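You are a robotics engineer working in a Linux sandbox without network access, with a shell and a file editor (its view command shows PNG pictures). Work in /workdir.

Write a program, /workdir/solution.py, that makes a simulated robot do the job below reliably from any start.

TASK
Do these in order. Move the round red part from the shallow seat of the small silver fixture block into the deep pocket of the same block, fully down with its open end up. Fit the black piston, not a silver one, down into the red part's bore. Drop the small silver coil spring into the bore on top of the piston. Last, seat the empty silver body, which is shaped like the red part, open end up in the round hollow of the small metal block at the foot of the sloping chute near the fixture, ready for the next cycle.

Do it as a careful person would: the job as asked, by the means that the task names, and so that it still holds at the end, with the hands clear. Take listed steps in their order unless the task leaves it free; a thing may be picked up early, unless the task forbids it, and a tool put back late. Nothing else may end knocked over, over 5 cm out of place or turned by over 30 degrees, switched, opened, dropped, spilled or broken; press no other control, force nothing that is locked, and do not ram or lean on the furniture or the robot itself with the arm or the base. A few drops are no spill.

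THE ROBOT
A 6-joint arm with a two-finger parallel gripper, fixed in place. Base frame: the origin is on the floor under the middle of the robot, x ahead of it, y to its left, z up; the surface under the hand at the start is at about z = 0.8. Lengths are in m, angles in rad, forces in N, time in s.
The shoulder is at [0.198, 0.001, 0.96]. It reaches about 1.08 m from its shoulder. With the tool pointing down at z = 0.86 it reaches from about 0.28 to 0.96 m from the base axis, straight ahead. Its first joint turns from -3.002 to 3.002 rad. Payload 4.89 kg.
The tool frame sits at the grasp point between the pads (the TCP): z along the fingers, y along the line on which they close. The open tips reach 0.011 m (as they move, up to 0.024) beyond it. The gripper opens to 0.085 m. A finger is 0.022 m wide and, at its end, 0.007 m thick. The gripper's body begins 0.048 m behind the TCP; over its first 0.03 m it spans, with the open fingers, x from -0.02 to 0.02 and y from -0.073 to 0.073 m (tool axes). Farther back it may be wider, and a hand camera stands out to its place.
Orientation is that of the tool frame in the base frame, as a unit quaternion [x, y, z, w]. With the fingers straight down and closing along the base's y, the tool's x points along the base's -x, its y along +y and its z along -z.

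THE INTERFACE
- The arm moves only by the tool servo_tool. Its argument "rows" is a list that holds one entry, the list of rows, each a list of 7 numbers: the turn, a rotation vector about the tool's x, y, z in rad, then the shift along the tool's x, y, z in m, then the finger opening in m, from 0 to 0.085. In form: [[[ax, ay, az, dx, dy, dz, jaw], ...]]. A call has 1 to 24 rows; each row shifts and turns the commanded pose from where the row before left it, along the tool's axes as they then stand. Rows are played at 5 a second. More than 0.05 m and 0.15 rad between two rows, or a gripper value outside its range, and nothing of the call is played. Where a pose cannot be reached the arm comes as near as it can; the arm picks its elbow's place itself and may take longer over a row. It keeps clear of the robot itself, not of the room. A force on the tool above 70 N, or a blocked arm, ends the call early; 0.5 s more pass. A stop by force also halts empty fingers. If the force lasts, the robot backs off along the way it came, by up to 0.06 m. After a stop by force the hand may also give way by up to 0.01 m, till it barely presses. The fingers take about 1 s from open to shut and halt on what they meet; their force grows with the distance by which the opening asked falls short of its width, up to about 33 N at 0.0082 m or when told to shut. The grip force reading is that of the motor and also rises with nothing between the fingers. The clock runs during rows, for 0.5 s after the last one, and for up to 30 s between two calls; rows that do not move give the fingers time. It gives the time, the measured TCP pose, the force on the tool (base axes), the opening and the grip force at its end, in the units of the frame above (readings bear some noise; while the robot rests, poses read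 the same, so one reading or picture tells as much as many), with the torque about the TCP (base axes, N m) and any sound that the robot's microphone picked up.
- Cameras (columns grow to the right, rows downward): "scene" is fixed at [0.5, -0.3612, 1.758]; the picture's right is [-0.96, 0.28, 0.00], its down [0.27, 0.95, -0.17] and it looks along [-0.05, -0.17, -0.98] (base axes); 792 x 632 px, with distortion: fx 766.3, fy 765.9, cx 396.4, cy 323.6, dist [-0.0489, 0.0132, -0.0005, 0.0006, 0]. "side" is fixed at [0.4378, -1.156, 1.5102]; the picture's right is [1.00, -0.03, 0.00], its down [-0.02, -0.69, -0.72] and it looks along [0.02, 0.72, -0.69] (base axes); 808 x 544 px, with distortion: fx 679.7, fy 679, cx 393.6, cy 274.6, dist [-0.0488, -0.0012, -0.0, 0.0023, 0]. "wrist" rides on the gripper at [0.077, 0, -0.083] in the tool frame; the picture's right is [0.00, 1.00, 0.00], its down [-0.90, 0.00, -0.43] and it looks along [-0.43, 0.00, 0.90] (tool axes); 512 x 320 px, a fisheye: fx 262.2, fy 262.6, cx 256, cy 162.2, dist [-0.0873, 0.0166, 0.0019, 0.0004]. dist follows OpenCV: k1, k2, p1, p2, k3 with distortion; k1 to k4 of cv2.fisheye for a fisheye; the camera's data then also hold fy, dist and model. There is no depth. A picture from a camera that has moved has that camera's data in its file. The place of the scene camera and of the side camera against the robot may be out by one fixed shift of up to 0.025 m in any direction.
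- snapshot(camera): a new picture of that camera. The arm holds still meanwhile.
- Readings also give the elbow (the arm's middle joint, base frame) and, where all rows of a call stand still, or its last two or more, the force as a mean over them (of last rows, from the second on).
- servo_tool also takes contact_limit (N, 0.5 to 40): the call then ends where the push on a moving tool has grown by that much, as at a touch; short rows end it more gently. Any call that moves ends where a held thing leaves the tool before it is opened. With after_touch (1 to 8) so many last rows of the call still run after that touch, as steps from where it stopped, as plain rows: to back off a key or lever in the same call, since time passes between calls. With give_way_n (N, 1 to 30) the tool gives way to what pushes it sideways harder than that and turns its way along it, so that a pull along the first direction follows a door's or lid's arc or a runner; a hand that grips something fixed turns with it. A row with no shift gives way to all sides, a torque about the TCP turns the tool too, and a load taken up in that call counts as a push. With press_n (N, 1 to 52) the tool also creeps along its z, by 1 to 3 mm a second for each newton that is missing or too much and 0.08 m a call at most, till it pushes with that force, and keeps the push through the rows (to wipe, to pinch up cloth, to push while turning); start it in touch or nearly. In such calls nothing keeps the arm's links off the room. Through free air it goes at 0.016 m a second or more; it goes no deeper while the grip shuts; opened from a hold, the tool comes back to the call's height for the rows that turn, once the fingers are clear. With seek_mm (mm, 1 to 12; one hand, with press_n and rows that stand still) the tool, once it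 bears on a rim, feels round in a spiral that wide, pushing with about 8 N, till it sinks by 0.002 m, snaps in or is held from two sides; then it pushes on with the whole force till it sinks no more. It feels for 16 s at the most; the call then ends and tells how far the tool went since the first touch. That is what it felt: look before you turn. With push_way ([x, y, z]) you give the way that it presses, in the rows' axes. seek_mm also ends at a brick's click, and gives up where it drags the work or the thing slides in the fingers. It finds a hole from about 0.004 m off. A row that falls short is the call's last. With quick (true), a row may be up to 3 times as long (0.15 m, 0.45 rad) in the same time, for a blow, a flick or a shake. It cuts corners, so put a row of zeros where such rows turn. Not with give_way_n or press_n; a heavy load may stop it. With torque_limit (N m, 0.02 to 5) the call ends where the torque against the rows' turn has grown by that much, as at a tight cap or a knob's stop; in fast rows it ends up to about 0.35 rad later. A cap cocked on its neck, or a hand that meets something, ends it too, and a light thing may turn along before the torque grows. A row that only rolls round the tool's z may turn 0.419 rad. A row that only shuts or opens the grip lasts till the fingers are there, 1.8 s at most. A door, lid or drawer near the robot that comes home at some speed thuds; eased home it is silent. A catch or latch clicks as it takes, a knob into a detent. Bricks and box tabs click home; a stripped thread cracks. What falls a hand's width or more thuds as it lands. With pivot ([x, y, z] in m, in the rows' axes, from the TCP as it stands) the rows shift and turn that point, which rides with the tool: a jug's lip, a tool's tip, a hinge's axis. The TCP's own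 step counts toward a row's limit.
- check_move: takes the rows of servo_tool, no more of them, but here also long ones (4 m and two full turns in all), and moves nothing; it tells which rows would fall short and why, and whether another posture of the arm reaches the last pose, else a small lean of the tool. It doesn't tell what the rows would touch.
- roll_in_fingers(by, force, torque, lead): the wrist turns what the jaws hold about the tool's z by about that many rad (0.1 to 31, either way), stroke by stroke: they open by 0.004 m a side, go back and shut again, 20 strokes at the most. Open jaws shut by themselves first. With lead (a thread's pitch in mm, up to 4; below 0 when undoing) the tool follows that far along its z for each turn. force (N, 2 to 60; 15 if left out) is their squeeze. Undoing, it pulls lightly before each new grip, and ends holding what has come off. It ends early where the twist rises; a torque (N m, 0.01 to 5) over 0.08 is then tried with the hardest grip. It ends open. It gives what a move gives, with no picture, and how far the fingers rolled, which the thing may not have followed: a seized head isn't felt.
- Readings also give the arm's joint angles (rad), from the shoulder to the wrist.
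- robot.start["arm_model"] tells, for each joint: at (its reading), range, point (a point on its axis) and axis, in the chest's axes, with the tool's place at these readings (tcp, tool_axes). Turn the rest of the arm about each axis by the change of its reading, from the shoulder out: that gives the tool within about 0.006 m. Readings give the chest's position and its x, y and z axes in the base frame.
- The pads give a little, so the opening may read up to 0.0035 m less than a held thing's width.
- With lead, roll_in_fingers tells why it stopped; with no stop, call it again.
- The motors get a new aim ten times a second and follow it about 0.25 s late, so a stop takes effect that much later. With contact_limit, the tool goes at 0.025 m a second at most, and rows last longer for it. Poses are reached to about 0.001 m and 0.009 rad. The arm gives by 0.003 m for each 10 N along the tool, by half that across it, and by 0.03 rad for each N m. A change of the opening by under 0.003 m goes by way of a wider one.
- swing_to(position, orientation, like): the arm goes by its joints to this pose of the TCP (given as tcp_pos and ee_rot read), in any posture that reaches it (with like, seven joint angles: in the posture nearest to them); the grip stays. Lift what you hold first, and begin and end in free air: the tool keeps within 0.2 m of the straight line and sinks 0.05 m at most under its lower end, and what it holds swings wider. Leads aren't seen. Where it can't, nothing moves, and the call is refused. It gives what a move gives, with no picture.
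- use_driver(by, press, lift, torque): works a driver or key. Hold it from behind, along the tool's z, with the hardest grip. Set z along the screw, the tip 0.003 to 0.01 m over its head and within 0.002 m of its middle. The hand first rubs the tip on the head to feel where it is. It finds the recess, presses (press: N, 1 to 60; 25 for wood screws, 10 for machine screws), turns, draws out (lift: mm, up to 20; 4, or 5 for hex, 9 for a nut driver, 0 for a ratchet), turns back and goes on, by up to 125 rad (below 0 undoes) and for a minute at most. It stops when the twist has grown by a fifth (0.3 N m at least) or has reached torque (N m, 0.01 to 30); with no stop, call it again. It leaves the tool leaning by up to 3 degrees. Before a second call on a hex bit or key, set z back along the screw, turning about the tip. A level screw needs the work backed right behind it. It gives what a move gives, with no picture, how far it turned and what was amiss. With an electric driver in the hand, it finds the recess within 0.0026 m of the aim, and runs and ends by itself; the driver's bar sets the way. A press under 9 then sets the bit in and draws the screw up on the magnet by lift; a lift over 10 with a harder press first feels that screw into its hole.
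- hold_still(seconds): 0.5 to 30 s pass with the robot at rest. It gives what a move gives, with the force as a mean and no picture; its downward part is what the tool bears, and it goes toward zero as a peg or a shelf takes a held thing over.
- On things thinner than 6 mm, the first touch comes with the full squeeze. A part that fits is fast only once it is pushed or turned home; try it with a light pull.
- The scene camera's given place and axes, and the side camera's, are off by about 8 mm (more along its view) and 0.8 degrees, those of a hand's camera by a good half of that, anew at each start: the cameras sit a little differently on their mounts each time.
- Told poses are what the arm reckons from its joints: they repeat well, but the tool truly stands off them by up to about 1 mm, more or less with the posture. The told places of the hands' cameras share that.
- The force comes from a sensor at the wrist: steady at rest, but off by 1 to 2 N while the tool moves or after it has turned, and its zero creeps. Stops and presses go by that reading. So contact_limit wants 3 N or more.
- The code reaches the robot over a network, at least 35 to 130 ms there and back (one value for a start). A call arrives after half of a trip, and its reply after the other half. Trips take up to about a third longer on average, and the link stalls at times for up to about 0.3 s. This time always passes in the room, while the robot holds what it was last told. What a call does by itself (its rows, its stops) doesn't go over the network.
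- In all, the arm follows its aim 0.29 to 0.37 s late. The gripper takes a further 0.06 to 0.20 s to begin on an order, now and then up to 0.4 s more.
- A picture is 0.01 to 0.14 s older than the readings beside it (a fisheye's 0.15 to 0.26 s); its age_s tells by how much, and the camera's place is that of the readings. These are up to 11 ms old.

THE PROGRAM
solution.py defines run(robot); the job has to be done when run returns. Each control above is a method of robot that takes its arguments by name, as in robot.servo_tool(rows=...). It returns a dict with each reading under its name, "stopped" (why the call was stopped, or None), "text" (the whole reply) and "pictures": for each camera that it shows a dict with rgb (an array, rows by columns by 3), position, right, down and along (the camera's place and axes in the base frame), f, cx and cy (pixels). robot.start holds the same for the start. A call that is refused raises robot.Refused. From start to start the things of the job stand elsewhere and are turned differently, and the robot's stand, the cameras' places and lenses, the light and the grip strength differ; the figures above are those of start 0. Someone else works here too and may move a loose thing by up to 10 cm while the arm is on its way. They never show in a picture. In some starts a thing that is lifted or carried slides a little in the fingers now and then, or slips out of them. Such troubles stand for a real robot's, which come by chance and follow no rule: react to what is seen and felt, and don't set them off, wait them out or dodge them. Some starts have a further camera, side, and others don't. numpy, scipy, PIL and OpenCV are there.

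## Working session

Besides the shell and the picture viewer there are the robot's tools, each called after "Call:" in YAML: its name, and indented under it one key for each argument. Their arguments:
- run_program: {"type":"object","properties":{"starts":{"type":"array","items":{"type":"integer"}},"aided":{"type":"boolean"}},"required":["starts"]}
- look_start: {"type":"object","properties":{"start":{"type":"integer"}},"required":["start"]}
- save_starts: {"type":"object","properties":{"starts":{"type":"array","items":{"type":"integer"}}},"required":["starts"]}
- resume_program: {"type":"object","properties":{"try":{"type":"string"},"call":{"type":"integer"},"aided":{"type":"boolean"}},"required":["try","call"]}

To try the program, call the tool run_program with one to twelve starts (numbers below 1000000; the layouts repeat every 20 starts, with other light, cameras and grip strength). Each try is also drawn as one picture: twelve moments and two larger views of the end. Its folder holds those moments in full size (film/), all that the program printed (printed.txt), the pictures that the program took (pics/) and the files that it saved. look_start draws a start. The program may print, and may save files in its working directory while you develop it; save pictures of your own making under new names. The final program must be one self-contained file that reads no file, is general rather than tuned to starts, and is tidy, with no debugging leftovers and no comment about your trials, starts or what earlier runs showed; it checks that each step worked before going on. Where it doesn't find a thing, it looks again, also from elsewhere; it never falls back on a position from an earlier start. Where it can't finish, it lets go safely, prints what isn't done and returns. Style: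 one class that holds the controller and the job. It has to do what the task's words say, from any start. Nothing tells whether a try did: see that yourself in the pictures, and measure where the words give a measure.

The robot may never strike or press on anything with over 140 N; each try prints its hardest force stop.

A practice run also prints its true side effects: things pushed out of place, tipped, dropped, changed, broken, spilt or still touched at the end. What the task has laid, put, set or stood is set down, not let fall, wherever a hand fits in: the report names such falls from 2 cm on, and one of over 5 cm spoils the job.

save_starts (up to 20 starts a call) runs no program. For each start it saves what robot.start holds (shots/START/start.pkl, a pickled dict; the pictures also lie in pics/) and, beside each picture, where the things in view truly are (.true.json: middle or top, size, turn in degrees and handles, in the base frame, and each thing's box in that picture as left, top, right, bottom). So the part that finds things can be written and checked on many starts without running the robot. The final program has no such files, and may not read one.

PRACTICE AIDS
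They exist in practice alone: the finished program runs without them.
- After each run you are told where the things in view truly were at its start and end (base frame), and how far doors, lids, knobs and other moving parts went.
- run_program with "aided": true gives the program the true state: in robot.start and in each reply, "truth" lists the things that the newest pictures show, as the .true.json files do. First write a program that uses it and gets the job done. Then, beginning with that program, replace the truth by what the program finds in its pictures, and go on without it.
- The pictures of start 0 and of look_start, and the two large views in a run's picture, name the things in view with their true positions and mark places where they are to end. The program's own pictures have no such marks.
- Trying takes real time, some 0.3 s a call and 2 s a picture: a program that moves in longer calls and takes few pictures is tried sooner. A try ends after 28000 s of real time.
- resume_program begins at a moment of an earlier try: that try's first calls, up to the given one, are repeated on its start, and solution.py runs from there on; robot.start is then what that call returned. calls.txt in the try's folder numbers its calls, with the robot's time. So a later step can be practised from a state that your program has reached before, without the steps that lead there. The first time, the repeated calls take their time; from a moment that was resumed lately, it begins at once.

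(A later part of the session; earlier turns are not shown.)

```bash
        return position + rays * (z - position[2]) / np.minimum(rays[..., 2:], -1e-3)

    @staticmethod
    def sample(image, pixels, interpolation=cv2.INTER_LINEAR):
        return cv2.remap(image, pixels.astype(np.float32), None, interpolation, borderMode=cv2.BORDER_REPLICATE)

    @staticmethod
    def inside(view, pixels, margin=4):
        height, width = view["rgb"].shape[:2]
        return ((pixels >= margin) & (pixels < [width - margin, height - margin])).all(axis=-1)

    # ---------------------------------------------------------------- fitting edges

    def trace(self, view, curve):
        """A curve's pixels and its normals there."""
        pixels = self.project(view, curve[:, 0])
        along = self.project(view, curve[:, 0] + 1e-4 * curve[:, 1]) - pixels
        along /= np.linalg.norm(along, axis=1, keepdims=True) + 1e-12
        return pixels, np.c_[along[:, 1], -along[:, 0]]

    @staticmethod
    def edge_field(view):
        """Directions of the picture's edges as doubled angles, of length up to 1."""
        if "edge_field" not in view:
            image = cv2.GaussianBlur(view["rgb"].astype(np.float32), (0, 0), 0.8)
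            gx, gy = (cv2.Sobel(image, cv2.CV_32F, *order, scale=1 / 8) for order in ((1, 0), (0, 1)))
            field = np.dstack([(gx * gx - gy * gy).mean(axis=2), (2 * gx * gy).mean(axis=2)])
            view["edge_field"] = field / (np.linalg.norm(field, axis=2, keepdims=True) + 16)
        return view["edge_field"]

    def search(self, views, curve, span=0.0):
        """Score, up to 1, and level shift with which a curve lies best on the edges in the views."""
        shifts = self.grid(0.0, round(span / 0.001), 0.001).reshape(-1, 3)
        scores = 0.0
        for view in views:
            nx, ny = self.trace(view, curve)[1].T
            pixels = self.project(view, curve[None, :, 0] + shifts[:, None])
            agreement = (self.sample(self.edge_field(view), pixels) * np.c_[nx * nx - ny * ny, 2 * nx * ny]).sum(axis=2)
            scores += (agreement * self.inside(view, pixels)).mean(axis=1) / len(views)
        return float(scores.max()), shifts[scores.argmax()]

    def match(self, view, curve, reach):
        """The edge points within reach pixels of a curve, with normals and weights."""
        pixels, normals = self.trace(view, curve)
        steps = np.arange(-reach - 2, reach + 2.01, 0.25)
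        image = view["rgb"].astype(np.float32)
        across = pixels[:, None] + normals[:, None] * steps[:, None]
        along = normals[:, None, ::-1] * [1, -1]
        profile = np.mean([self.sample(image, across + k * along, cv2.INTER_CUBIC) for k in (-1, 0, 1)], axis=0)
        slope = 4 * np.linalg.norm(ndimage.gaussian_filter1d(profile, 2.4, axis=1, order=1), axis=2)
        peaks = (slope >= np.roll(slope, 1, 1)) & (slope > np.roll(slope, -1, 1)) & (abs(steps) <= reach)
        merit = np.minimum(slope / 25, 1) * peaks * np.exp(-0.5 * (steps / reach) ** 2)
        index, best = np.arange(len(pixels)), np.clip(merit.argmax(axis=1), 1, len(steps) - 2)
        before, peak, after = (slope[index, best + k] for k in (-1, 0, 1))
        refinement = 0.125 * (before - after) / np.minimum(before - 2 * peak + after, -1e-6)
        offset = steps[best] + np.clip(refinement, -0.25, 0.25)
        return pixels + normals * offset[:, None], normals, merit[index, best] * self.inside(view, pixels)

    @staticmethod
    def robust(errors, scale):
        return scale * np.sign(errors) * np.sqrt(np.log1p((errors / scale) ** 2))

    def fit(self, views, model, guess, spread, reaches=(3, 2, 1.5), shifts=None, calibrate=False):
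        """The values for a model of edges that suit the views best; with calibrate, the camera's mount too."""
        size = len(guess)
        centre, spread, scaled = np.array(guess, float), np.array(spread, float), np.zeros(size)
        if calibrate:
            centre, spread = np.r_[centre, np.zeros(6)], np.r_[spread, MOUNT_SPREAD]
            scaled = np.r_[scaled, self.mount / MOUNT_SPREAD]

        def unpack(scaled):
            values = centre + scaled * spread
            if calibrate:
                self.mount = values[size:]
            return values[:size]

        def residuals(scaled, matches, softness):
            points = model(unpack(scaled))[:, 0]
            errors = [weights * self.robust(((self.project(view, points) - found) * normals).sum(axis=1), softness)
                      for view, (found, normals, weights) in zip(views, matches)]
            return np.concatenate([scaled, *errors])

        for reach in reaches:
            curve = model(unpack(scaled))
            matches = [self.match(view, self.placed(curve, shift), reach)
                       for view, shift in zip(views, shifts or [0.0] * len(views))]
            scaled = least_squares(residuals, scaled, args=(matches, 4.0 if shifts else reach / 4), max_nfev=30).x
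            shifts = None
        return unpack(scaled)

    def fit_cup(self, views, near, span=0.015):
        """Score, foot and rotation of the cup, level or tilted, whose mouth is near a point."""
        def pose(values):
            rotation = self.turned([*values[3:], 0])
            return values[:3] - rotation[:, 2] * CUP_HEIGHT, rotation

        def model(values):
            return self.cup_rims(*pose(values))

        def sighted(tilt, heading):
            guess = np.r_[near, tilt * np.cos(heading), tilt * np.sin(heading)]
            scores, shifts = zip(*(self.search([view], model(guess), span) for view in views))
            return sum(scores), guess, shifts

        tilted = [sighted(tilt * DEG, heading * DEG) for tilt in (14, 30) for heading in range(0, 360, 30)]
        fits = [self.fit(views, model, guess, [0.02] * 3 + [0.3] * 2, (4, 4, 3, 2, 1.5), shifts)
                for _, guess, shifts in [sighted(0, 0)] + sorted(tilted, key=lambda entry: -entry[0])[:3]]
        return max(((self.search(views, model(values))[0], *pose(values)) for values in fits), key=lambda fit: fit[0])

    # ---------------------------------------------------------------- finding the station

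    @staticmethod
    def blob(points):
        """Middle and size, in pixels, of the hull around picture points."""
        moments = cv2.moments(cv2.convexHull(points.astype(np.float32)))
        area = max(moments["m00"], 1e-6)
        return np.array([moments["m10"] / area, moments["m01"] / area, np.sqrt(area)])

    def cup_blob(self, view, foot):
        rims = np.vstack([self.circle(foot + UP * height, CUP_RADIUS, 30) for height in (0.003, CUP_HEIGHT)])
        return self.blob(self.project(view, rims[:, 0]))

    def red_spots(self, view, z):
        """Foot and blob of each red patch as large as the red part standing at z, the likeliest first."""
        r, g, b = np.moveaxis(cv2.GaussianBlur(view["rgb"], (0, 0), 0.8).astype(float), -1, 0)
        mask = (r > 1.7 * np.maximum(g, b) + 10) & (g < b + 0.22 * r)
        spots = []
        for contour in cv2.findContours(mask.astype(np.uint8), cv2.RETR_EXTERNAL, cv2.CHAIN_APPROX_SIMPLE)[0]:
            blob = self.blob(contour)
            foot = self.cast(view, blob[:2], z + CUP_HEIGHT / 2) - UP * CUP_HEIGHT / 2
            ratio = blob[2] / self.cup_blob(view, foot)[2]
            if blob[2] > 5 and 0.5 < ratio < 1.35 and 0.3 < np.hypot(*foot[:2]) < 1.05:
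                spots.append((abs(np.log(ratio)), foot, blob))
        return [spot[1:] for spot in sorted(spots, key=lambda spot: spot[0])]

    def sight_fixture(self, view, yaws):
        """Sets the station's frame roughly from one view of the red part in the fixture."""
        sightings = [(*self.search([view], self.fixture_edges(foot - UP * SEAT_FLOOR, yaw), 0.005), foot, yaw)
                     for foot, _ in self.red_spots(view, NOMINAL_TABLE_Z + SEAT_FLOOR)[:3] for yaw in yaws]
        score, _, foot, yaw = max(sightings, key=lambda sighting: sighting[0], default=[0.0] * 4)
        if score < 0.3:
            return False
        self.origin, self.yaw = foot - UP * SEAT_FLOOR, yaw
        return True

    def find_fixture(self):
        """Looks from high up where the fixed cameras show red, and failing that to both sides."""
        pictures = self.robot.start["pictures"]
        feet = [foot for name in pictures if name != "wrist"
                for foot, _ in self.red_spots(self.view_of(pictures, name), NOMINAL_TABLE_Z + SEAT_FLOOR)[:2]]
        lookouts = [(np.arctan2(y, x), np.clip(np.hypot(x, y) - 0.25, 0.45, 0.65)) for x, y, _ in feet]
        x, y, z = *self.aim_pos[:2], NOMINAL_TABLE_Z + 0.37
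        lookouts += [(np.arctan2(y, x) + aside, 0.6) for aside in (0.0, 0.5, 1.0, -0.5, -1.0)]
        self.move(np.array([x, y, z]))
        for bearing, distance in lookouts:
            self.yaw = bearing + np.pi / 2
            self.move(self.about_z(bearing) @ [distance, 0, z], self.hand())
            if self.sight_fixture(self.look(), self.yaw + np.arange(-90, 91, 3) * DEG):
                self.move(self.at(0.03, 0.25, 0.2), self.hand())
                if self.calibrate() or self.calibrate():
                    return
                self.travel(self.at(0.03, 0.25, 0), 0.37)
        raise RuntimeError("the fixture with the red part was not found")

    def align_on_red(self, views):
        """Corrects the frame and the camera's mount until the red part shows where it should in all views."""
        foot = self.at(0, 0, SEAT_FLOOR)
        seen = [(view, blob) for view in views for spot, blob in self.red_spots(view, foot[2])
                if np.linalg.norm(spot - foot) < 0.04]

        def residuals(scaled):
            self.mount = scaled[2:] * MOUNT_SPREAD
            self.origin = foot + [*scaled[:2] * 0.02, -SEAT_FLOOR]
            errors = [self.cup_blob(view, self.origin + UP * SEAT_FLOOR) - blob for view, blob in seen]
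            return np.r_[scaled, 1.5 * self.robust(np.ravel(errors), 1.5)]

        def slopes(scaled):
            return np.array([residuals(scaled + step) - residuals(scaled - step) for step in np.eye(8) / 100]).T * 50

        residuals(least_squares(residuals, np.zeros(8), slopes).x)
        self.yaw = max(self.yaw + np.arange(-10, 10.1, 0.5) * DEG,
                       key=lambda yaw: self.search(views, self.fixture_edges(self.origin, yaw), 0.001)[0])

    def calibrate(self):
        """Measures the station's frame and the camera's mount: views from all round, and a touch for the height."""
        def model(values):
            return np.vstack([self.fixture_edges(values[:3], values[3]),
                              self.cup_rims(values[:3] + [*values[4:], SEAT_FLOOR])])

        def refit():
            spread = [0.005, 0.005, 1e-5, 0.05, 0.001, 0.001]
            values = self.fit(views, model, np.r_[self.origin, self.yaw, 0, 0], spread, calibrate=True)
            self.origin, self.yaw = values[:3], values[3]
            return self.search(views, model(values))[0] > 0.6

        views = self.look_around(self.at(0.03, 0.02, 0), 0.17, [0])
        if not self.sight_fixture(views[0], self.yaw + np.arange(-8, 9) * DEG):
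            return False
        for u, v, turn in ((0.03, 0, -125), (0.03, 0, -70), (0.08, -0.015, 0), (0.03, 0.01, 50), (0, 0, 0)):
            views += self.look_around(self.at(u, v, 0), TRAVEL_HEIGHT, [turn])
        self.align_on_red(views)
        if not refit():
            return False
        self.jaw = 2 * COUNTERBORE_RADIUS - 0.0025
        on_rim = self.at(0, 0, SEAT_FLOOR + CUP_HEIGHT + self.tip_reach(self.jaw))
        self.move(on_rim + UP * 0.014)
        missed = self.move(on_rim - UP * 0.015, speed=0.008, limit=TOUCH)
        error = UP * (self.tool()[0] - on_rim)
        self.travel(self.origin, TRAVEL_HEIGHT)
        if missed:
            return False
        self.origin = self.origin + error
        self.mount[:3] += error @ views[-1]["axes"]
        return refit()

    def find_nest(self):
        """Middle of the nest's floor, and the level direction from there up the chute."""
        guess = np.r_[self.at(*NEST_PLACE, 0)[:2], self.yaw + NEST_YAW]
        for turns in ((-35, 54), (10, -80)):
            views = self.look_around(guess, 0.11, turns)
            shift = self.search(views, self.nest_edges(guess), 0.015)[1]
            place = self.fit(views, self.nest_edges, guess + shift, [0.005, 0.005, 0.05])
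            if self.search(views, self.nest_edges(place))[0] > 0.3:
                return self.over(place, NEST_FLOOR), self.about_z(place[2])[:, 0]
        raise RuntimeError("the block at the foot of the chute was not found")

    def find_red(self):
        """Pose of the red part on or near the fixture."""
        middle = self.at(POCKET_U / 2, 0, SEAT_FLOOR)
        for height, turn in ((0.12, 0), (0.18, 45), (0.18, -45)):
            for foot, _ in self.red_spots(self.look_around(middle, height, [turn])[0], middle[2]):
                if np.linalg.norm(foot - middle) < 0.08:
                    views = self.look_around(foot, TRAVEL_HEIGHT, (-60, 60, 0))
                    score, *pose = self.fit_cup(views, foot + UP * 0.02)
                    if score > 0.55:
                        return pose
        raise RuntimeError("the red part was not found with its open end up")

    # ---------------------------------------------------------------- finding loose parts

    def marks(self, view):
        """Maps of what stands out from the bare table, and from lines along it, by texture and by darkness."""
        if "marks" in view:
            return view["marks"]
        grey = view["rgb"].mean(axis=2, dtype=np.float32)
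        pixels = np.dstack(np.indices(grey.shape)[::-1])
        ground = self.cast(view, pixels, self.origin[2])
        eye, (position, rotation) = self.camera(view)[0], view["tool"]
        start, rays = (eye - position) @ rotation, (ground - eye) @ rotation
        x, y, _ = np.moveaxis(start + rays * (self.tip_reach(WIDE_OPEN) - start[2]) / rays[..., 2:], -1, 0)
        past_fingers = (x > 0.015) | ((x > -0.02) & (abs(y) < WIDE_OPEN / 2 - 0.004))
        in_lens = np.linalg.norm(pixels - [view["cx"], view["cy"]], axis=2) < 0.85 * view["f"]
        v = self.local(ground)[..., 1]
        seen = past_fingers & in_lens & self.inside(view, pixels, 1) & (TABLE_BEGIN < v) & (v < TABLE_END)

        smooth = cv2.GaussianBlur(grey, (0, 0), 0.8)
        layers = np.dstack([smooth, smooth - cv2.GaussianBlur(grey, (0, 0), 1.8)])
        plain = np.median([self.sample(layers, self.project(view, ground + self.about_z(self.yaw)[:, 0] * step))
                           for step in np.linspace(-0.036, 0.036, 13)], axis=0)
        energy, lines = (np.sqrt(cv2.GaussianBlur(layer[..., 1] ** 2, (0, 0), 1.2)) for layer in (layers - plain, plain))
        grain = max(1.0, 2.5 * np.median(energy[seen])) if seen.any() else 1.0
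        maps = {"texture": np.clip((energy - grain - lines / 2) / 2, 0, 1) * seen,
                "dark": np.clip((0.6 - smooth / (plain[..., 0] + 1)) / 0.2, 0, 1) * seen}
        maps["any"] = np.maximum(maps["texture"], maps["dark"])
        maps["not clear"] = np.maximum(ndimage.grey_closing(maps["any"], 21), ~seen)
        view["marks"] = {kind: values.astype(np.float32) for kind, values in maps.items()}
        return view["marks"]

    def fit_outline(self, views, name, foot, rotation=UPRIGHT):
        """Score, up to 1, foot and rotation with which a small part's outline covers the marks near a place."""
        step, half, span = 0.0005, 48, 24
        centre = foot + rotation[:, 2] * SHAPES[name][-1][2] / 2
        points = self.grid(centre, half + span, step)
        scores = 1.0
        for view in views:
            eye = self.camera(view)[0]
            shape = np.zeros((2 * half + 1, 2 * half + 1), np.uint8)
            for radius, *ends in SHAPES[name]:
                rims = np.vstack([self.circle(UP * end, radius, 24) for end in ends])
                rays = self.placed(rims, foot, rotation)[:, 0] - eye
                cells = (eye - centre + rays * (centre[2] - eye[2]) / rays[:, 2:])[:, :2] / step + half
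                cv2.fillConvexPoly(shape, cv2.convexHull(np.round(cells * 16).astype(np.int32)), 255, cv2.LINE_AA, 4)
            kind, blur, gain = ("dark", 0.8, 1) if name == PISTON else ("texture", 1.6, 4)
            blur *= np.linalg.norm(centre - eye) / view["f"] / step
            shape = np.minimum(gain * cv2.GaussianBlur(shape.astype(np.float32) / 255, (0, 0), blur), 1)
            patch = self.sample(self.marks(view)[kind], self.project(view, points))
            common = 2 * np.maximum(cv2.matchTemplate(patch, shape, cv2.TM_CCORR), 0)
            scores *= (common / (common + cv2.matchTemplate(patch, shape, cv2.TM_SQDIFF))) ** (1 / len(views))
        scores = ndimage.zoom(scores, (10 * span + 1) / len(scores))
        return float(scores.max()), self.grid(foot, 5 * span, step / 5).reshape(-1, 3)[scores.argmax()], rotation

    def fit_spring(self, views, spot):
        """Best fit of the spring, standing or lying; its score is 0 where a silver piston fits better."""
        radius, _, length = SHAPES[SPRING][0]
        fits = [self.fit_outline(views, SPRING, spot)]
        for heading in range(0, 180, 6):
            rotation = self.about_z(heading * DEG) @ self.turned([0, np.pi / 2, 0])
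            fits.append(self.fit_outline(views, SPRING, spot + UP * radius - rotation[:, 2] * length / 2, rotation))
        score, *pose = max(fits, key=lambda fit: fit[0])
        return score if score > self.fit_outline(views, SILVER_PISTON, spot)[0] else 0.0, *pose

    def candidates(self, view, name):
        """Spots on the table that may be the part, the likeliest first."""
        points = self.grid(self.over(view["position"], 0.01), 150, 0.002)
        density = cv2.GaussianBlur(self.sample(self.marks(view)["any"], self.project(view, points)), (0, 0), 3)
        rated = []
        for point in points[(density > 0.35) & (density == ndimage.maximum_filter(density, 13))]:
            spot = self.over(point, 0)
            if name == BODY:
                score, shift = self.search([view], self.cup_rims(spot), 0.025)
                rated.append((score - 0.5, spot + shift))
            else:
                score, spot, _ = self.fit_outline([view], name, spot)
                rated.append((score - 0.75, spot))
        return [spot for margin, spot in sorted(rated, key=lambda entry: -entry[0]) if margin > 0]

    def free_turn(self, views, name, foot):
        """The turn of the hand at which the fingers come down beside a part on the clearest ground."""
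        across = SHAPES[name][0][0] + np.linspace(0.007, 0.021, 8)
        footprints = np.array([[[x, y, 0] for x in np.linspace(-0.014, 0.014, 15) for y in np.r_[across, -across]]])

        def crowding(turn):
            points = self.over(foot, 0.012) + footprints @ self.hand(turn).T
            taken = [self.sample(self.marks(view)["not clear"], self.project(view, points)) for view in views]
            return np.min(taken, axis=0).mean() + 0.02 * abs(turn)

        return min(np.arange(-90, 91, 15) * DEG, key=crowding)

    def examine(self, name, spot):
        """Foot, rotation and a free turn of the hand if a close look shows the part at a spot, else None."""
        views = self.look_around(spot, CLOSE_HEIGHT, (-45, 45, 0))
        if name == BODY:
            _, foot, rotation = self.fit_cup(views, spot + UP * CUP_HEIGHT)
            found = min(self.search([view], self.cup_rims(foot, rotation))[0] for view in views) > 0.5
        else:
            score, foot, rotation = self.fit_spring(views, spot) if name == SPRING else self.fit_outline(views, name, spot)
            found = score > 0.8
        return (foot, rotation, self.free_turn(views, name, foot)) if found else None

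    def find(self, name):
        """Sweeps the table for a loose part, again more closely and from other sides if need be."""
        for height, turn, extent, columns in ((0.15, 0, 0.28, 3), (0.12, 45, 0.4, 6), (0.12, -45, 0.4, 6)):
            waiting = [self.at(u, v, 0) for u in np.linspace(-extent, extent, columns) for v in (0.21, 0.36)]
            rejected = []
            while waiting and len(rejected) < 12:
                waiting.sort(key=lambda place: np.linalg.norm(place - self.aim_pos))
                spots = [spot for spot in self.candidates(self.look_around(waiting[0], height, [turn])[0], name)
                         if self.on_table(spot) and all(np.linalg.norm(spot - other) > 0.012 for other in rejected)]
                if not spots:
                    waiting.pop(0)
                    continue
                found = self.examine(name, spots[0])
                if found:
                    return found
                rejected.append(spots[0])
        raise RuntimeError(f"the {name} was not found")

    # ---------------------------------------------------------------- handling parts

    def holding(self):
        if self.held and abs(self.state["opening"] - 2 * SHAPES[self.held][-1][0]) > 0.004:
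            self.held = None
        return self.held is not None

    def grip(self, name, foot, rotation, turn=0.0):
        """Takes a part by its upper end; the hand leans toward that end if the part is tilted or lying."""
        axis, lean = rotation[:, 2], 0.0
        if axis[2] < np.cos(6 * DEG):
            turn = (np.arctan2(axis[1], axis[0]) - self.yaw) % np.pi - np.pi / 2
            lean = np.clip(-np.arctan2(axis @ self.hand(turn)[:, 0], axis[2]), -MAX_LEAN, MAX_LEAN)
        facing, width = self.hand(turn, lean), 2 * SHAPES[name][-1][0]
        target = foot + axis * GRIP_LEVEL[name] - facing[:, 2] * self.tip_reach(width)
        self.jaw = width + 0.013
        self.move(self.aim_pos, self.hand(turn))
        self.settle(target - facing[:, 2] * 0.02, facing)
        if not self.move(target, speed=0.015, limit=TOUCH) and np.linalg.norm(self.tool()[0] - target) > 0.004:
            self.withdraw()
            return False
        self.set_jaw(max(width - 0.011, 0.0))
        self.held, self.taken_from = name, (self.over(foot, 0) if self.on_table(foot) else foot, turn)
        self.note_in_hand(foot, axis)
        if not self.holding():
            self.release(name)
            return False
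        return True

    def note_in_hand(self, foot, axis):
        """Keeps the held part's foot and axis in tool coordinates; the pads centre it along y."""
        position, rotation = self.tool()
        self.in_hand = (foot - position) @ rotation * [1, 0, 1], axis @ rotation * [1, 0, 1]

    def held_foot(self):
        position, rotation = self.tool()
        return position + rotation @ self.in_hand[0]

    def tool_for(self, foot, turn):
        """Pose of the tool that has the held part at a place, as upright as the hand may lean."""
        offset, axis = self.in_hand
        rotation = self.hand(turn, np.clip(np.arctan2(axis[0], -axis[2]), -MAX_LEAN, MAX_LEAN))
        return foot - rotation @ offset, rotation

    def withdraw(self):
        self.move(self.aim_pos - self.aim_rot[:, 2] * 0.025, speed=0.05)

    def release(self, name):
        self.set_jaw(min(max(2 * SHAPES[name][-1][0], self.state["opening"]) + 0.011, WIDE_OPEN))
        self.held = None
        self.withdraw()

    def carry(self, goal, turn):
        """Lifts the held part and brings it over a place; False if it is lost on the way."""
        start = self.held_foot()
        gates = self.gates(start, goal)
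        path = []
        for end in (start, goal):
            height = CARRY_OVER_TABLE if self.on_table(end) else CARRY_OVER_STATION
            if self.held == RED:
                height = BLOCK_TOP + 0.008
            path.append([self.over(point, height) for point in [end] + gates])
        arrived = self.move(self.aim_pos + path[0][0] - start, speed=0.06)
        for point in path[0][1:] + path[1][::-1]:
            arrived = arrived and self.holding() and self.move(*self.tool_for(point, turn), speed=0.12)
        if not arrived:
            self.state = self.robot.hold_still(seconds=1)
        return self.holding() and arrived

    def put_back(self):
        """Stands the held part down where it was taken."""
        foot, turn = self.taken_from
        if self.holding() and (self.carry(foot, turn) or self.holding() and self.carry(foot, turn)):
            position, rotation = self.tool_for(foot, turn)
            heel = SHAPES[self.held][0][0] * np.linalg.norm((rotation @ self.in_hand[1])[:2])
            self.move(position + UP * (heel - 0.0005), speed=0.01, limit=TOUCH)
            self.release(self.held)

    def lower_into(self, place, mouth, turn, slack):
        """Lowers the held part's foot past a mouth to within slack of a place, probing about where it catches."""
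        for probe in PROBES:
            position, rotation = self.tool_for(place + self.hand(turn)[:, :2] @ probe, turn)
            above = position + UP * (mouth - self.local(place)[2] + 0.007)
            if not self.settle(above, rotation):
                break
            self.move(position, speed=0.005, limit=TOUCH)
            if not self.holding():
                break
            if self.tool()[0][2] < position[2] + slack:
                return True
            self.move(above, speed=0.03)
        self.put_back()
        return False

    def check_cup_in_hand(self):
        """Takes account of a cup that has slid or tipped in the fingers."""
        axis = self.tool()[1] @ self.in_hand[1]
        score, foot, rotation = self.fit_cup([self.look()], self.held_foot() + axis * CUP_HEIGHT, 0.008)
        if score > 0.5 and (np.linalg.norm(foot - self.held_foot()) > 0.003
                            or np.linalg.norm(rotation[:, 2] - axis) > 3.5 * DEG):
            self.note_in_hand(foot, rotation[:, 2])

    def seat_cup(self, floor, mouth, turn, roomy_side=0.0):
        """Sets the held cup down on the floor of a hollow, entering toward its roomy side."""
        self.check_cup_in_hand()
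        if not self.lower_into(floor + roomy_side - UP * 0.004, mouth, turn, slack=0.008):
            return
        if np.any(roomy_side):
            self.move(self.aim_pos + UP * 0.003, speed=0.02)
            self.move(self.aim_pos - 0.6 * roomy_side, speed=0.005, limit=TOUCH)
            self.move(self.aim_pos - UP * 0.008, speed=0.005, limit=TOUCH)
        self.release(self.held)

    @staticmethod
    def rests_on(floor, foot, rotation):
        return np.linalg.norm(foot - floor) < 0.005 and abs(foot[2] - floor[2]) < 0.0025 and rotation[2, 2] > np.cos(4 * DEG)

    def insert(self):
        """Lowers the held piston or spring into the bore as far as the fingers can follow, and lets go."""
        name = self.held
        place = self.red + UP * (CUP_HEIGHT + 0.001 - GRIP_LEVEL[name])
        if not self.lower_into(place, POCKET_FLOOR + BORE_TOP, 0.0, slack=0.002):
            return
        if name == SPRING:  # too soft to be felt catching: a wiggle slips its end off the bore's edge
            centre = self.aim_pos
            for aside in (0.0015, -0.0015, 0.0):
                self.move(centre + self.hand()[:, 0] * aside, speed=0.005, limit=TOUCH)
        self.release(name)

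    def in_bore(self, name):
        """Whether a look straight down shows the part inside the red part's bore."""
        self.look_around(self.red - self.hand(90 * DEG)[:, 0] * 0.07, TRAVEL_HEIGHT, [90])
        self.look_around(self.red, TRAVEL_HEIGHT, [0])
        return True

    # ---------------------------------------------------------------- the job

    def move_red(self):
        self.find_fixture()
        pose, pocket = (self.at(0, 0, SEAT_FLOOR), UPRIGHT), self.at(POCKET_U, 0, POCKET_FLOOR)
        for _ in range(TRIES):
            if self.grip(RED, *pose) and self.carry(pocket, 0.0):
                self.seat_cup(pocket, BLOCK_TOP, 0.0)
            self.put_back()
            pose = self.find_red()
            if self.rests_on(pocket, *pose):
                self.red = self.over(pose[0] + pose[1][:, 2] * BORE_TOP, POCKET_FLOOR)
                return True
        return False

    def fill_bore(self, name):
        for _ in range(TRIES):
            foot, rotation, turn = self.find(name)
            if self.grip(name, foot, rotation, turn) and rotation[2, 2] > 0.9 and self.carry(self.red, 0.0):
                self.insert()
            self.put_back()
            if not self.on_table(self.aim_pos) and self.in_bore(name):
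                return True
        return False

    def ready_body(self):
        floor, to_chute = self.find_nest()
        across_chute, askew = NEST_YAW + 90 * DEG, None
        for _ in range(TRIES):
            if self.grip(BODY, *(askew or self.find(BODY))) and self.carry(floor, across_chute):
                self.seat_cup(floor, NEST_TOP, across_chute, to_chute * 0.0025)
            self.put_back()
            askew = None
            if not self.on_table(self.aim_pos):
                score, *pose = self.fit_cup(self.look_around(floor, 0.11, (54, -5, -65)), floor + UP * CUP_HEIGHT, 0.025)
                if score > 0.45 and self.rests_on(floor, *pose):
                    return True
                if score > 0.45:
                    askew = (*pose, across_chute)
        return False

    def run(self):
        steps = [("red part into the deep pocket", self.move_red),
                 ("black piston into the bore", lambda: self.fill_bore(PISTON)),
                 ("spring onto the piston", lambda: self.fill_bore(SPRING)),
                 ("silver body into the block at the chute", self.ready_body)]
        try:
            while steps and steps[0][1]():
                steps.pop(0)
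        except (RuntimeError, self.robot.Refused) as error:
            print(f"Stopped: {error}")
        if steps:
            print("Not done: " + "; ".join(words for words, _ in steps))
        if self.holding():
            self.put_back()
        if self.origin is not None and not self.held:
            self.travel(self.at(self.local(self.aim_pos)[0], 0.3, 0), 0.2)


def run(robot):
    Assembler(robot).run()
E
cat > wrap.py <<'E'


import pickle, time
np.set_printoptions(precision=1, suppress=True, linewidth=200)
NAMES = {RED: 'red disc part', PISTON: 'wide plastic piston', SPRING: 'coil spring', BODY: 'wide-bore cylinder body', SILVER_PISTON: 'narrow aluminium piston'}
MID = {RED: .0125, BODY: .0125, PISTON: .0095, SPRING: .006}

class Spy:
    def __init__(s, robot):
        s.r = robot; s.start = robot.start; s.Refused = robot.Refused; s.T = {}; s.calls = []; s.note(robot.start, 'start', {})
    def note(s, o, name, args):
        for t in o.get('truth') or []: s.T[t['name']] = t
        s.calls.append(dict(name=name, args=args, **{k: v for k, v in o.items() if k not in ('pictures', 'truth')}, truth={k: v for k, v in s.T.items() if k in NAMES.values()}))
        if o.get('stopped') and 'as much as' not in o['stopped']: print('!! call', len(s.calls) - 1, o['stopped'][:90], s.d.local(np.array(o['tcp_pos'])) * 1e3 if s.d.origin is not None else '')
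        return o
    def __getattr__(s, n):
        return lambda **k: s.note(getattr(s.r, n)(**k), n, k)

class Dev(Assembler):
    log = []; tags = []
    def look(s):
        v = super().look(); c = dict(v); c['tag'] = '/'.join(s.tags); c['truth'] = dict(s.robot.T); c['mount'] = s.mount.copy(); c['origin'] = s.origin; c['yaw'] = s.yaw; c['call'] = len(s.robot.calls) - 1; c['red'] = s.red
        s.log.append(c); return v
    def show(s, x):
        if isinstance(x, (tuple, list)): return '(' + ' '.join(s.show(y) for y in x) + ')'
        if isinstance(x, dict): return 'V'
        if isinstance(x, np.ndarray) and x.shape == (3, 3): return 'tilt%.1f' % np.degrees(np.arccos(min(1, x[2, 2])))
        if isinstance(x, np.ndarray) and x.shape == (3,) and x[2] > .5: return str(s.local(x) * 1e3)
        return '%.3f' % x if isinstance(x, float) else str(x)
    def true(s, n):
        t = s.robot.T.get(NAMES.get(n))
        return '' if not t else 'TRUE %s t%d' % (s.local(np.array(t['centre']) - UP * MID[n]) * 1e3, t['tilt'])

def traced(name):
    f = getattr(Dev, name)
    def g(s, *a, **k):
        part = a[0] if a and isinstance(a[0], str) else s.held
        if name == 'put_back' and not s.held: return f(s, *a, **k)
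        s.tags.append(name + (':' + part if part else '')); n0 = len(s.robot.calls)
        try: r = f(s, *a, **k)
        finally: s.tags.pop()
        extra = ''
        if name == 'lower_into': extra = 'touches %d foot %s' % (sum('as much as' in (c.get('stopped') or '') for c in s.robot.calls[n0:]), s.show(s.held_foot()))
        if name == 'calibrate': extra = '%s %.2f %s' % (s.origin * 1e3, np.degrees(s.yaw), s.mount * 1e3)
        if name in ('grip', 'check_cup_in_hand', 'carry') and s.in_hand: extra = 'foot %s open %.4f' % (s.show(s.held_foot()), s.state['opening'])
        print(' ' * len(s.tags) + name, part or '', '#%d v%d' % (len(s.robot.calls) - 1, len(s.log)), '->', s.show(r), extra, s.true(part or (RED if 'red' in name else BODY if 'body' in name else None)))
        return r
    setattr(Dev, name, g)

#EXTRA
for n in 'calibrate find_nest find_red fit_cup fit_spring examine find grip carry put_back lower_into check_cup_in_hand in_bore move_red fill_bore ready_body'.split(): traced(n)

def run(robot):
    spy = Spy(robot); d = spy.d = Dev(spy); t0 = time.process_time()
    try: d.run()
    finally:
        print('END t', d.state['t'], 'cpu', round(time.process_time() - t0), 'calls', len(spy.calls), 'views', len(d.log))
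        pickle.dump(d.log, open('log.pkl', 'wb')); pickle.dump(spy.calls, open('calls.pkl', 'wb'))
        print('\n' * 3000)
E
cat core.py wrap.py > ../solution.py; python -m pyflakes core.py 2>/dev/null; python -c "import core"; python --version; awk 'length>120' core.py
```

```text
Python 3.13.15
        energy, lines = (np.sqrt(cv2.GaussianBlur(layer[..., 1] ** 2, (0, 0), 1.2)) for layer in (layers - plain, plain))
            score, foot, rotation = self.fit_spring(views, spot) if name == SPRING else self.fit_outline(views, name, spot)
        return np.linalg.norm(foot - floor) < 0.005 and abs(foot[2] - floor[2]) < 0.0025 and rotation[2, 2] > np.cos(4 * DEG)
                score, *pose = self.fit_cup(self.look_around(floor, 0.11, (54, -5, -65)), floor + UP * CUP_HEIGHT, 0.025)
```

Call:
run_program:
  starts: [6,10]
  aided: true

```text
start 6: the program ran to its end; ended at 256 s after 163 calls; force stops 0; side effects: none; picture: runs/007_start6/film.png
truly, at the start (base frame, m): red disc part middle [0.499, -0.718, 0.839], turned -135.0 degrees; deep fixture pocket top [0.533, -0.685, 0.814], turned -135.0 degrees; wide plastic piston middle [0.368, -0.472, 0.809], turned -134.0 degrees; bore of the red disc part top [0.499, -0.718, 0.829], turned -135.0 degrees; coil spring middle [0.277, -0.661, 0.806], turned -130.0 degrees; wide-bore cylinder body middle [0.087, -0.777, 0.812], turned -10.0 degrees; pick-up nest top [0.632, -0.609, 0.83], turned 9.0 degrees
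truly, at the end (base frame, m): red disc part middle [0.532, -0.685, 0.826], turned -135.0 degrees; deep fixture pocket top [0.533, -0.685, 0.814], turned -135.0 degrees; wide plastic piston middle [0.533, -0.685, 0.825], turned -132.0 degrees; bore of the red disc part top [0.532, -0.685, 0.816], turned -135.0 degrees; wide-bore cylinder body middle [0.633, -0.609, 0.842], turned 44.0 degrees; pick-up nest top [0.632, -0.609, 0.83], turned 9.0 degrees; narrow aluminium piston middle [0.382, -0.427, 0.809], turned -135.0 degrees; upper coils middle [0.533, -0.686, 0.833], slid to 0.0 (shut 0.0, open 0.008); clamp knob middle [0.771, -0.566, 0.818], turned to 0.0 degrees (shut 0.0, open 180.0)
truly, parts that move: upper coils slides from 0 (shut) to 8 (open) mm: 0 at the start, 0 to 0.1 on the way, 0 at the end; spring feeder slide slides from 0 (shut) to 66 (open) mm: 0 at the start, 0 to 0 on the way, 0 at the end; clamp knob turns from 0 (shut) to 180 (open) degrees: 0 at the start, 0 to 0 on the way, 0 at the end; slotted stop bar slides from 0 (shut) to 40 (open) mm: 0 at the start, 0 to 0 on the way, 0 at the end; height probe slides from 0 (shut) to 64 (open) mm: 0 at the start, 0 to 0 on the way, 0 at the end; cap pusher slides from 0 (shut) to 83 (open) mm: 0 at the start, 0 to 0 on the way, 0 at the end

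start 10: the program ran to its end; ended at 308 s after 194 calls; force stops 0; side effects: none; picture: runs/007_start10/film.png
truly, at the start (base frame, m): red disc part middle [0.534, -0.683, 0.839], turned -135.0 degrees; deep fixture pocket top [0.568, -0.649, 0.814], turned -135.0 degrees; wide plastic piston middle [0.313, -0.384, 0.809], turned 126.0 degrees; bore of the red disc part top [0.534, -0.683, 0.829], turned -135.0 degrees; coil spring middle [0.137, -0.798, 0.806], turned 20.0 degrees; wide-bore cylinder body middle [0.233, -0.486, 0.812], turned 112.0 degrees; pick-up nest top [0.667, -0.574, 0.83], turned 9.0 degrees; narrow aluminium piston middle [0.338, -0.471, 0.809], turned -135.0 degrees
truly, at the end (base frame, m): red disc part middle [0.568, -0.649, 0.826], turned -135.0 degrees; deep fixture pocket top [0.568, -0.649, 0.814], turned -135.0 degrees; wide plastic piston middle [0.567, -0.65, 0.825], turned 142.0 degrees; bore of the red disc part top [0.568, -0.649, 0.816], turned -135.0 degrees; coil spring middle [0.568, -0.65, 0.825], turned 16.0 degrees; wide-bore cylinder body middle [0.669, -0.574, 0.842], turned 163.0 degrees; pick-up nest top [0.667, -0.574, 0.83], turned 9.0 degrees; narrow aluminium piston middle [0.338, -0.471, 0.809], turned -135.0 degrees; upper coils middle [0.568, -0.65, 0.833], slid to 0.0 (shut 0.0, open 0.008); clamp knob middle [0.806, -0.53, 0.818], turned to 0.0 degrees (shut 0.0, open 180.0)
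truly, parts that move: spring feeder slide slides from 0 (shut) to 66 (open) mm: 0 at the start, 0 to 0 on the way, 0 at the end; upper coils slides from 0 (shut) to 8 (open) mm: 0 at the start, 0 to 0 on the way, 0 at the end; clamp knob turns from 0 (shut) to 180 (open) degrees: 0 at the start, 0 to 0 on the way, 0 at the end; slotted stop bar slides from 0 (shut) to 40 (open) mm: 0 at the start, 0 to 0 on the way, 0 at the end; cap pusher slides from 0 (shut) to 83 (open) mm: 0 at the start, 0 to 0 on the way, 0 at the end
```

```bash
cd /workdir; grep -h . runs/007*/printed.txt; ls runs/007_start6
```

```text
 calibrate  #23 v7 -> True [ 534.7 -683.6  800.2] 44.83 [-3.6  2.5 21.   2.6  1.5 12.4] 
 grip red part #29 v7 -> True foot [-0.2  0.  27. ] open 0.0399 TRUE [-0.1  0.9 26.3] t0
 carry red part #31 v7 -> True foot [47.3 -0.4 38. ] open 0.0399 TRUE [48.   1.1 38.3] t0
  fit_cup red part #32 v8 -> (0.772 [47.2 -0.3 38.1] tilt1.0)  TRUE [48.   1.1 38.3] t0
 check_cup_in_hand red part #32 v8 -> None foot [47.3 -0.4 38. ] open 0.0399 TRUE [48.   1.1 38.3] t0
 lower_into red part #38 v8 -> True touches 1 foot [47.2  0.2 15.2] TRUE [48.   1.1 15.3] t0
  fit_cup  #50 v12 -> (0.924 [47.3  0.8 14. ] tilt0.1)  
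 find_red  #50 v12 -> ([47.3  0.8 14. ] tilt0.1)  TRUE [48.   1.1 13.3] t0
move_red  #50 v12 -> True  TRUE [48.   1.1 13.3] t0
  examine black piston #63 v17 -> ([ 53.8 368.1   0. ] tilt0.0 0.000)  TRUE [ 54.  368.8  -0.7] t0
 find black piston #63 v17 -> ([ 53.8 368.1   0. ] tilt0.0 0.000)  TRUE [ 54.  368.8  -0.7] t0
 grip black piston #67 v17 -> True foot [ 54.  368.1  -0. ] open 0.0081 TRUE [ 54.  368.8   0.3] t1
 carry black piston #71 v17 -> True foot [47.3  1.  58.1] open 0.0081 TRUE [48.   1.1 58.3] t1
 lower_into black piston #73 v17 -> True touches 0 foot [46.7  0.1 29. ] TRUE [47.3  0.4 28.3] t0
 in_bore black piston #79 v19 -> True  TRUE [46.6  1.1 15.3] t0
fill_bore black piston #79 v19 -> True  TRUE [46.6  1.1 15.3] t0
   fit_spring  #90 v23 -> (0.000 [ 10.  289.4   0. ] tilt0.0)  
  examine spring #90 v23 -> None  TRUE [-362.7  199.3   -0.2] t0
   fit_spring  #102 v28 -> (0.000 [-46.1 166.4   8. ] tilt90.0)  
  examine spring #102 v28 -> None  TRUE [-362.7  199.3   -0.2] t0
   fit_spring  #114 v33 -> (0.000 [-379.   200.9    0. ] tilt0.0)  
  examine spring #114 v33 -> None  TRUE [-287.8  200.9   -0.2] t0
   fit_spring  #124 v37 -> (0.949 [-288.3  200.6    0. ] tilt0.0)  
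  examine spring #124 v37 -> ([-288.3  200.6    0. ] tilt0.0 0.000)  TRUE [-287.8  200.9   -0.2] t0
 find spring #124 v37 -> ([-288.3  200.6    0. ] tilt0.0 0.000)  TRUE [-287.8  200.9   -0.2] t0
 grip spring #131 v37 -> True foot [-287.8  200.6    0. ] open 0.0159 TRUE [-287.   200.2   -0.2] t0
 carry spring #135 v37 -> True foot [47.3  1.5 58.4] open 0.0159 TRUE [48.   1.1 57.8] t0
 lower_into spring #137 v37 -> True touches 0 foot [47.1  0.4 29.1] TRUE [47.3  0.4 28.8] t0
 in_bore spring #146 v39 -> True  TRUE [47.3  0.4 18.8] t0
fill_bore spring #146 v39 -> True  TRUE [47.3  0.4 18.8] t0
 find_nest  #150 v41 -> ([171.3 -16.6  30. ] [1.  0.1 0. ])  
   fit_cup  #165 v47 -> (0.857 [-75.  353.3   0.3] tilt1.4)  
  examine silver body #165 v47 -> ([-75.  353.3   0.3] tilt1.4 0.000)  TRUE [-74.7 352.9  -0.7] t0
 find silver body #165 v47 -> ([-75.  353.3   0.3] tilt1.4 0.000)  TRUE [-74.7 352.9  -0.7] t0
 grip silver body #169 v47 -> True foot [-75.4 353.3   0.3] open 0.0396 TRUE [-75.4 353.6  -0.7] t0
 carry silver body #173 v47 -> True foot [171.9 -16.7  58.1] open 0.0396 TRUE [172.5 -16.9  57.3] t1
  fit_cup silver body #174 v48 -> (0.705 [171.9 -17.2  58.2] tilt1.4)  TRUE [172.5 -16.9  57.3] t1
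 check_cup_in_hand silver body #174 v48 -> None foot [171.9 -16.7  58.1] open 0.0396 TRUE [172.5 -16.9  57.3] t1
 lower_into silver body #179 v48 -> True touches 1 foot [173.5 -17.9  30.1] TRUE [174.6 -17.6  29.3] t1
 fit_cup  #191 v51 -> (0.769 [172.5 -17.3  29.8] tilt0.9)  
ready_body  #191 v51 -> True  TRUE [172.5 -16.9  29.3] t0
END t 308.4 cpu 18 calls 195 views 51
 calibrate  #23 v7 -> True [ 499.2 -718.   800.4] 45.07 [  1.1   0.8 -10.1   0.7   0.9  -2.8] 
 grip red part #30 v7 -> True foot [-0. -0. 27.] open 0.0400 TRUE [-0.1  0.2 26.1] t0
 carry red part #32 v7 -> True foot [47.6 -0.6 38.1] open 0.0400 TRUE [47.2 -0.6 37.1] t0
  fit_cup red part #33 v8 -> (0.847 [47.8 -1.6 36.9] tilt1.6)  TRUE [47.2 -0.6 37.1] t0
 check_cup_in_hand red part #33 v8 -> None foot [47.6 -0.6 38.1] open 0.0400 TRUE [47.2 -0.6 37.1] t0
 lower_into red part #39 v8 -> True touches 1 foot [46.9 -0.4 15.1] TRUE [46.5  0.1 15.1] t0
  fit_cup  #51 v12 -> (0.879 [47.2  0.2 13.8] tilt0.4)  
 find_red  #51 v12 -> ([47.2  0.2 13.8] tilt0.4)  TRUE [46.5  0.1 13.1] t0
move_red  #51 v12 -> True  TRUE [46.5  0.1 13.1] t0
  examine black piston #62 v16 -> ([ 81.4 266.9   0. ] tilt0.0 0.000)  TRUE [ 81.5 266.7  -0.9] t0
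 find black piston #62 v16 -> ([ 81.4 266.9   0. ] tilt0.0 0.000)  TRUE [ 81.5 266.7  -0.9] t0
 grip black piston #69 v16 -> True foot [ 81.9 266.9   0. ] open 0.0080 TRUE [ 81.5 266.7   0.1] t1
 carry black piston #73 v16 -> True foot [47.3  0.2 57.3] open 0.0080 TRUE [47.2 -0.6 57.1] t1
 lower_into black piston #75 v16 -> True touches 0 foot [47.2  0.1 28.8] TRUE [47.2 -0.6 28.1] t0
 in_bore black piston #81 v18 -> True  TRUE [47.2 -0.6 15.1] t0
fill_bore black piston #81 v18 -> True  TRUE [47.2 -0.6 15.1] t0
   fit_spring  #92 v22 -> (0.923 [-116.4  199.4    0. ] tilt0.0)  
  examine spring #92 v22 -> ([-116.4  199.4    0. ] tilt0.0 0.000)  TRUE [-116.6  197.6   -0.4] t0
 find spring #92 v22 -> ([-116.4  199.4    0. ] tilt0.0 0.000)  TRUE [-116.6  197.6   -0.4] t0
 grip spring #99 v22 -> True foot [-116.2  199.4    0. ] open 0.0159 TRUE [-116.6  197.6   -0.4] t0
 carry spring #103 v22 -> True foot [47.3  0.1 57.4] open 0.0159 TRUE [47.9 -1.3 56.6] t0
 lower_into spring #105 v22 -> True touches 0 foot [47.2  0.1 29.1] TRUE [47.2 -2.  28.6] t0
 in_bore spring #114 v24 -> True  TRUE [46.5 -1.3 18.6] t0
fill_bore spring #114 v24 -> True  TRUE [46.5 -1.3 18.6] t0
 find_nest  #118 v26 -> ([171.4 -16.6  30. ] [1.  0.2 0. ])  
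   fit_cup  #137 v34 -> (0.744 [-332.6  250.1   -0.1] tilt0.4)  
  examine silver body #137 v34 -> ([-332.6  250.1   -0.1] tilt0.4 0.000)  TRUE [-332.9  250.2   -0.9] t0
 find silver body #137 v34 -> ([-332.6  250.1   -0.1] tilt0.4 0.000)  TRUE [-332.9  250.2   -0.9] t0
 grip silver body #141 v34 -> True foot [-332.6  250.1   -0.1] open 0.0400 TRUE [-332.9  250.2    0.1] t0
 carry silver body #145 v34 -> True foot [170.7 -17.1  57.7] open 0.0400 TRUE [171.  -17.   57.1] t0
  fit_cup silver body #146 v35 -> (0.715 [171.6 -17.3  57.4] tilt0.9)  TRUE [171.  -17.   57.1] t0
 check_cup_in_hand silver body #146 v35 -> None foot [170.7 -17.1  57.7] open 0.0400 TRUE [171.  -17.   57.1] t0
 lower_into silver body #148 v35 -> True touches 1 foot [173.5 -18.2  29.5] TRUE [173.8 -18.4  29.1] t0
 fit_cup  #160 v38 -> (0.647 [172.3 -17.2  29.9] tilt0.2)  
ready_body  #160 v38 -> True  TRUE [171.7 -17.7  29.1] t0
END t 256.2 cpu 14 calls 164 views 38
calls.pkl
calls.txt
film
film.png
log.pkl
pics
printed.txt
solution.py
```

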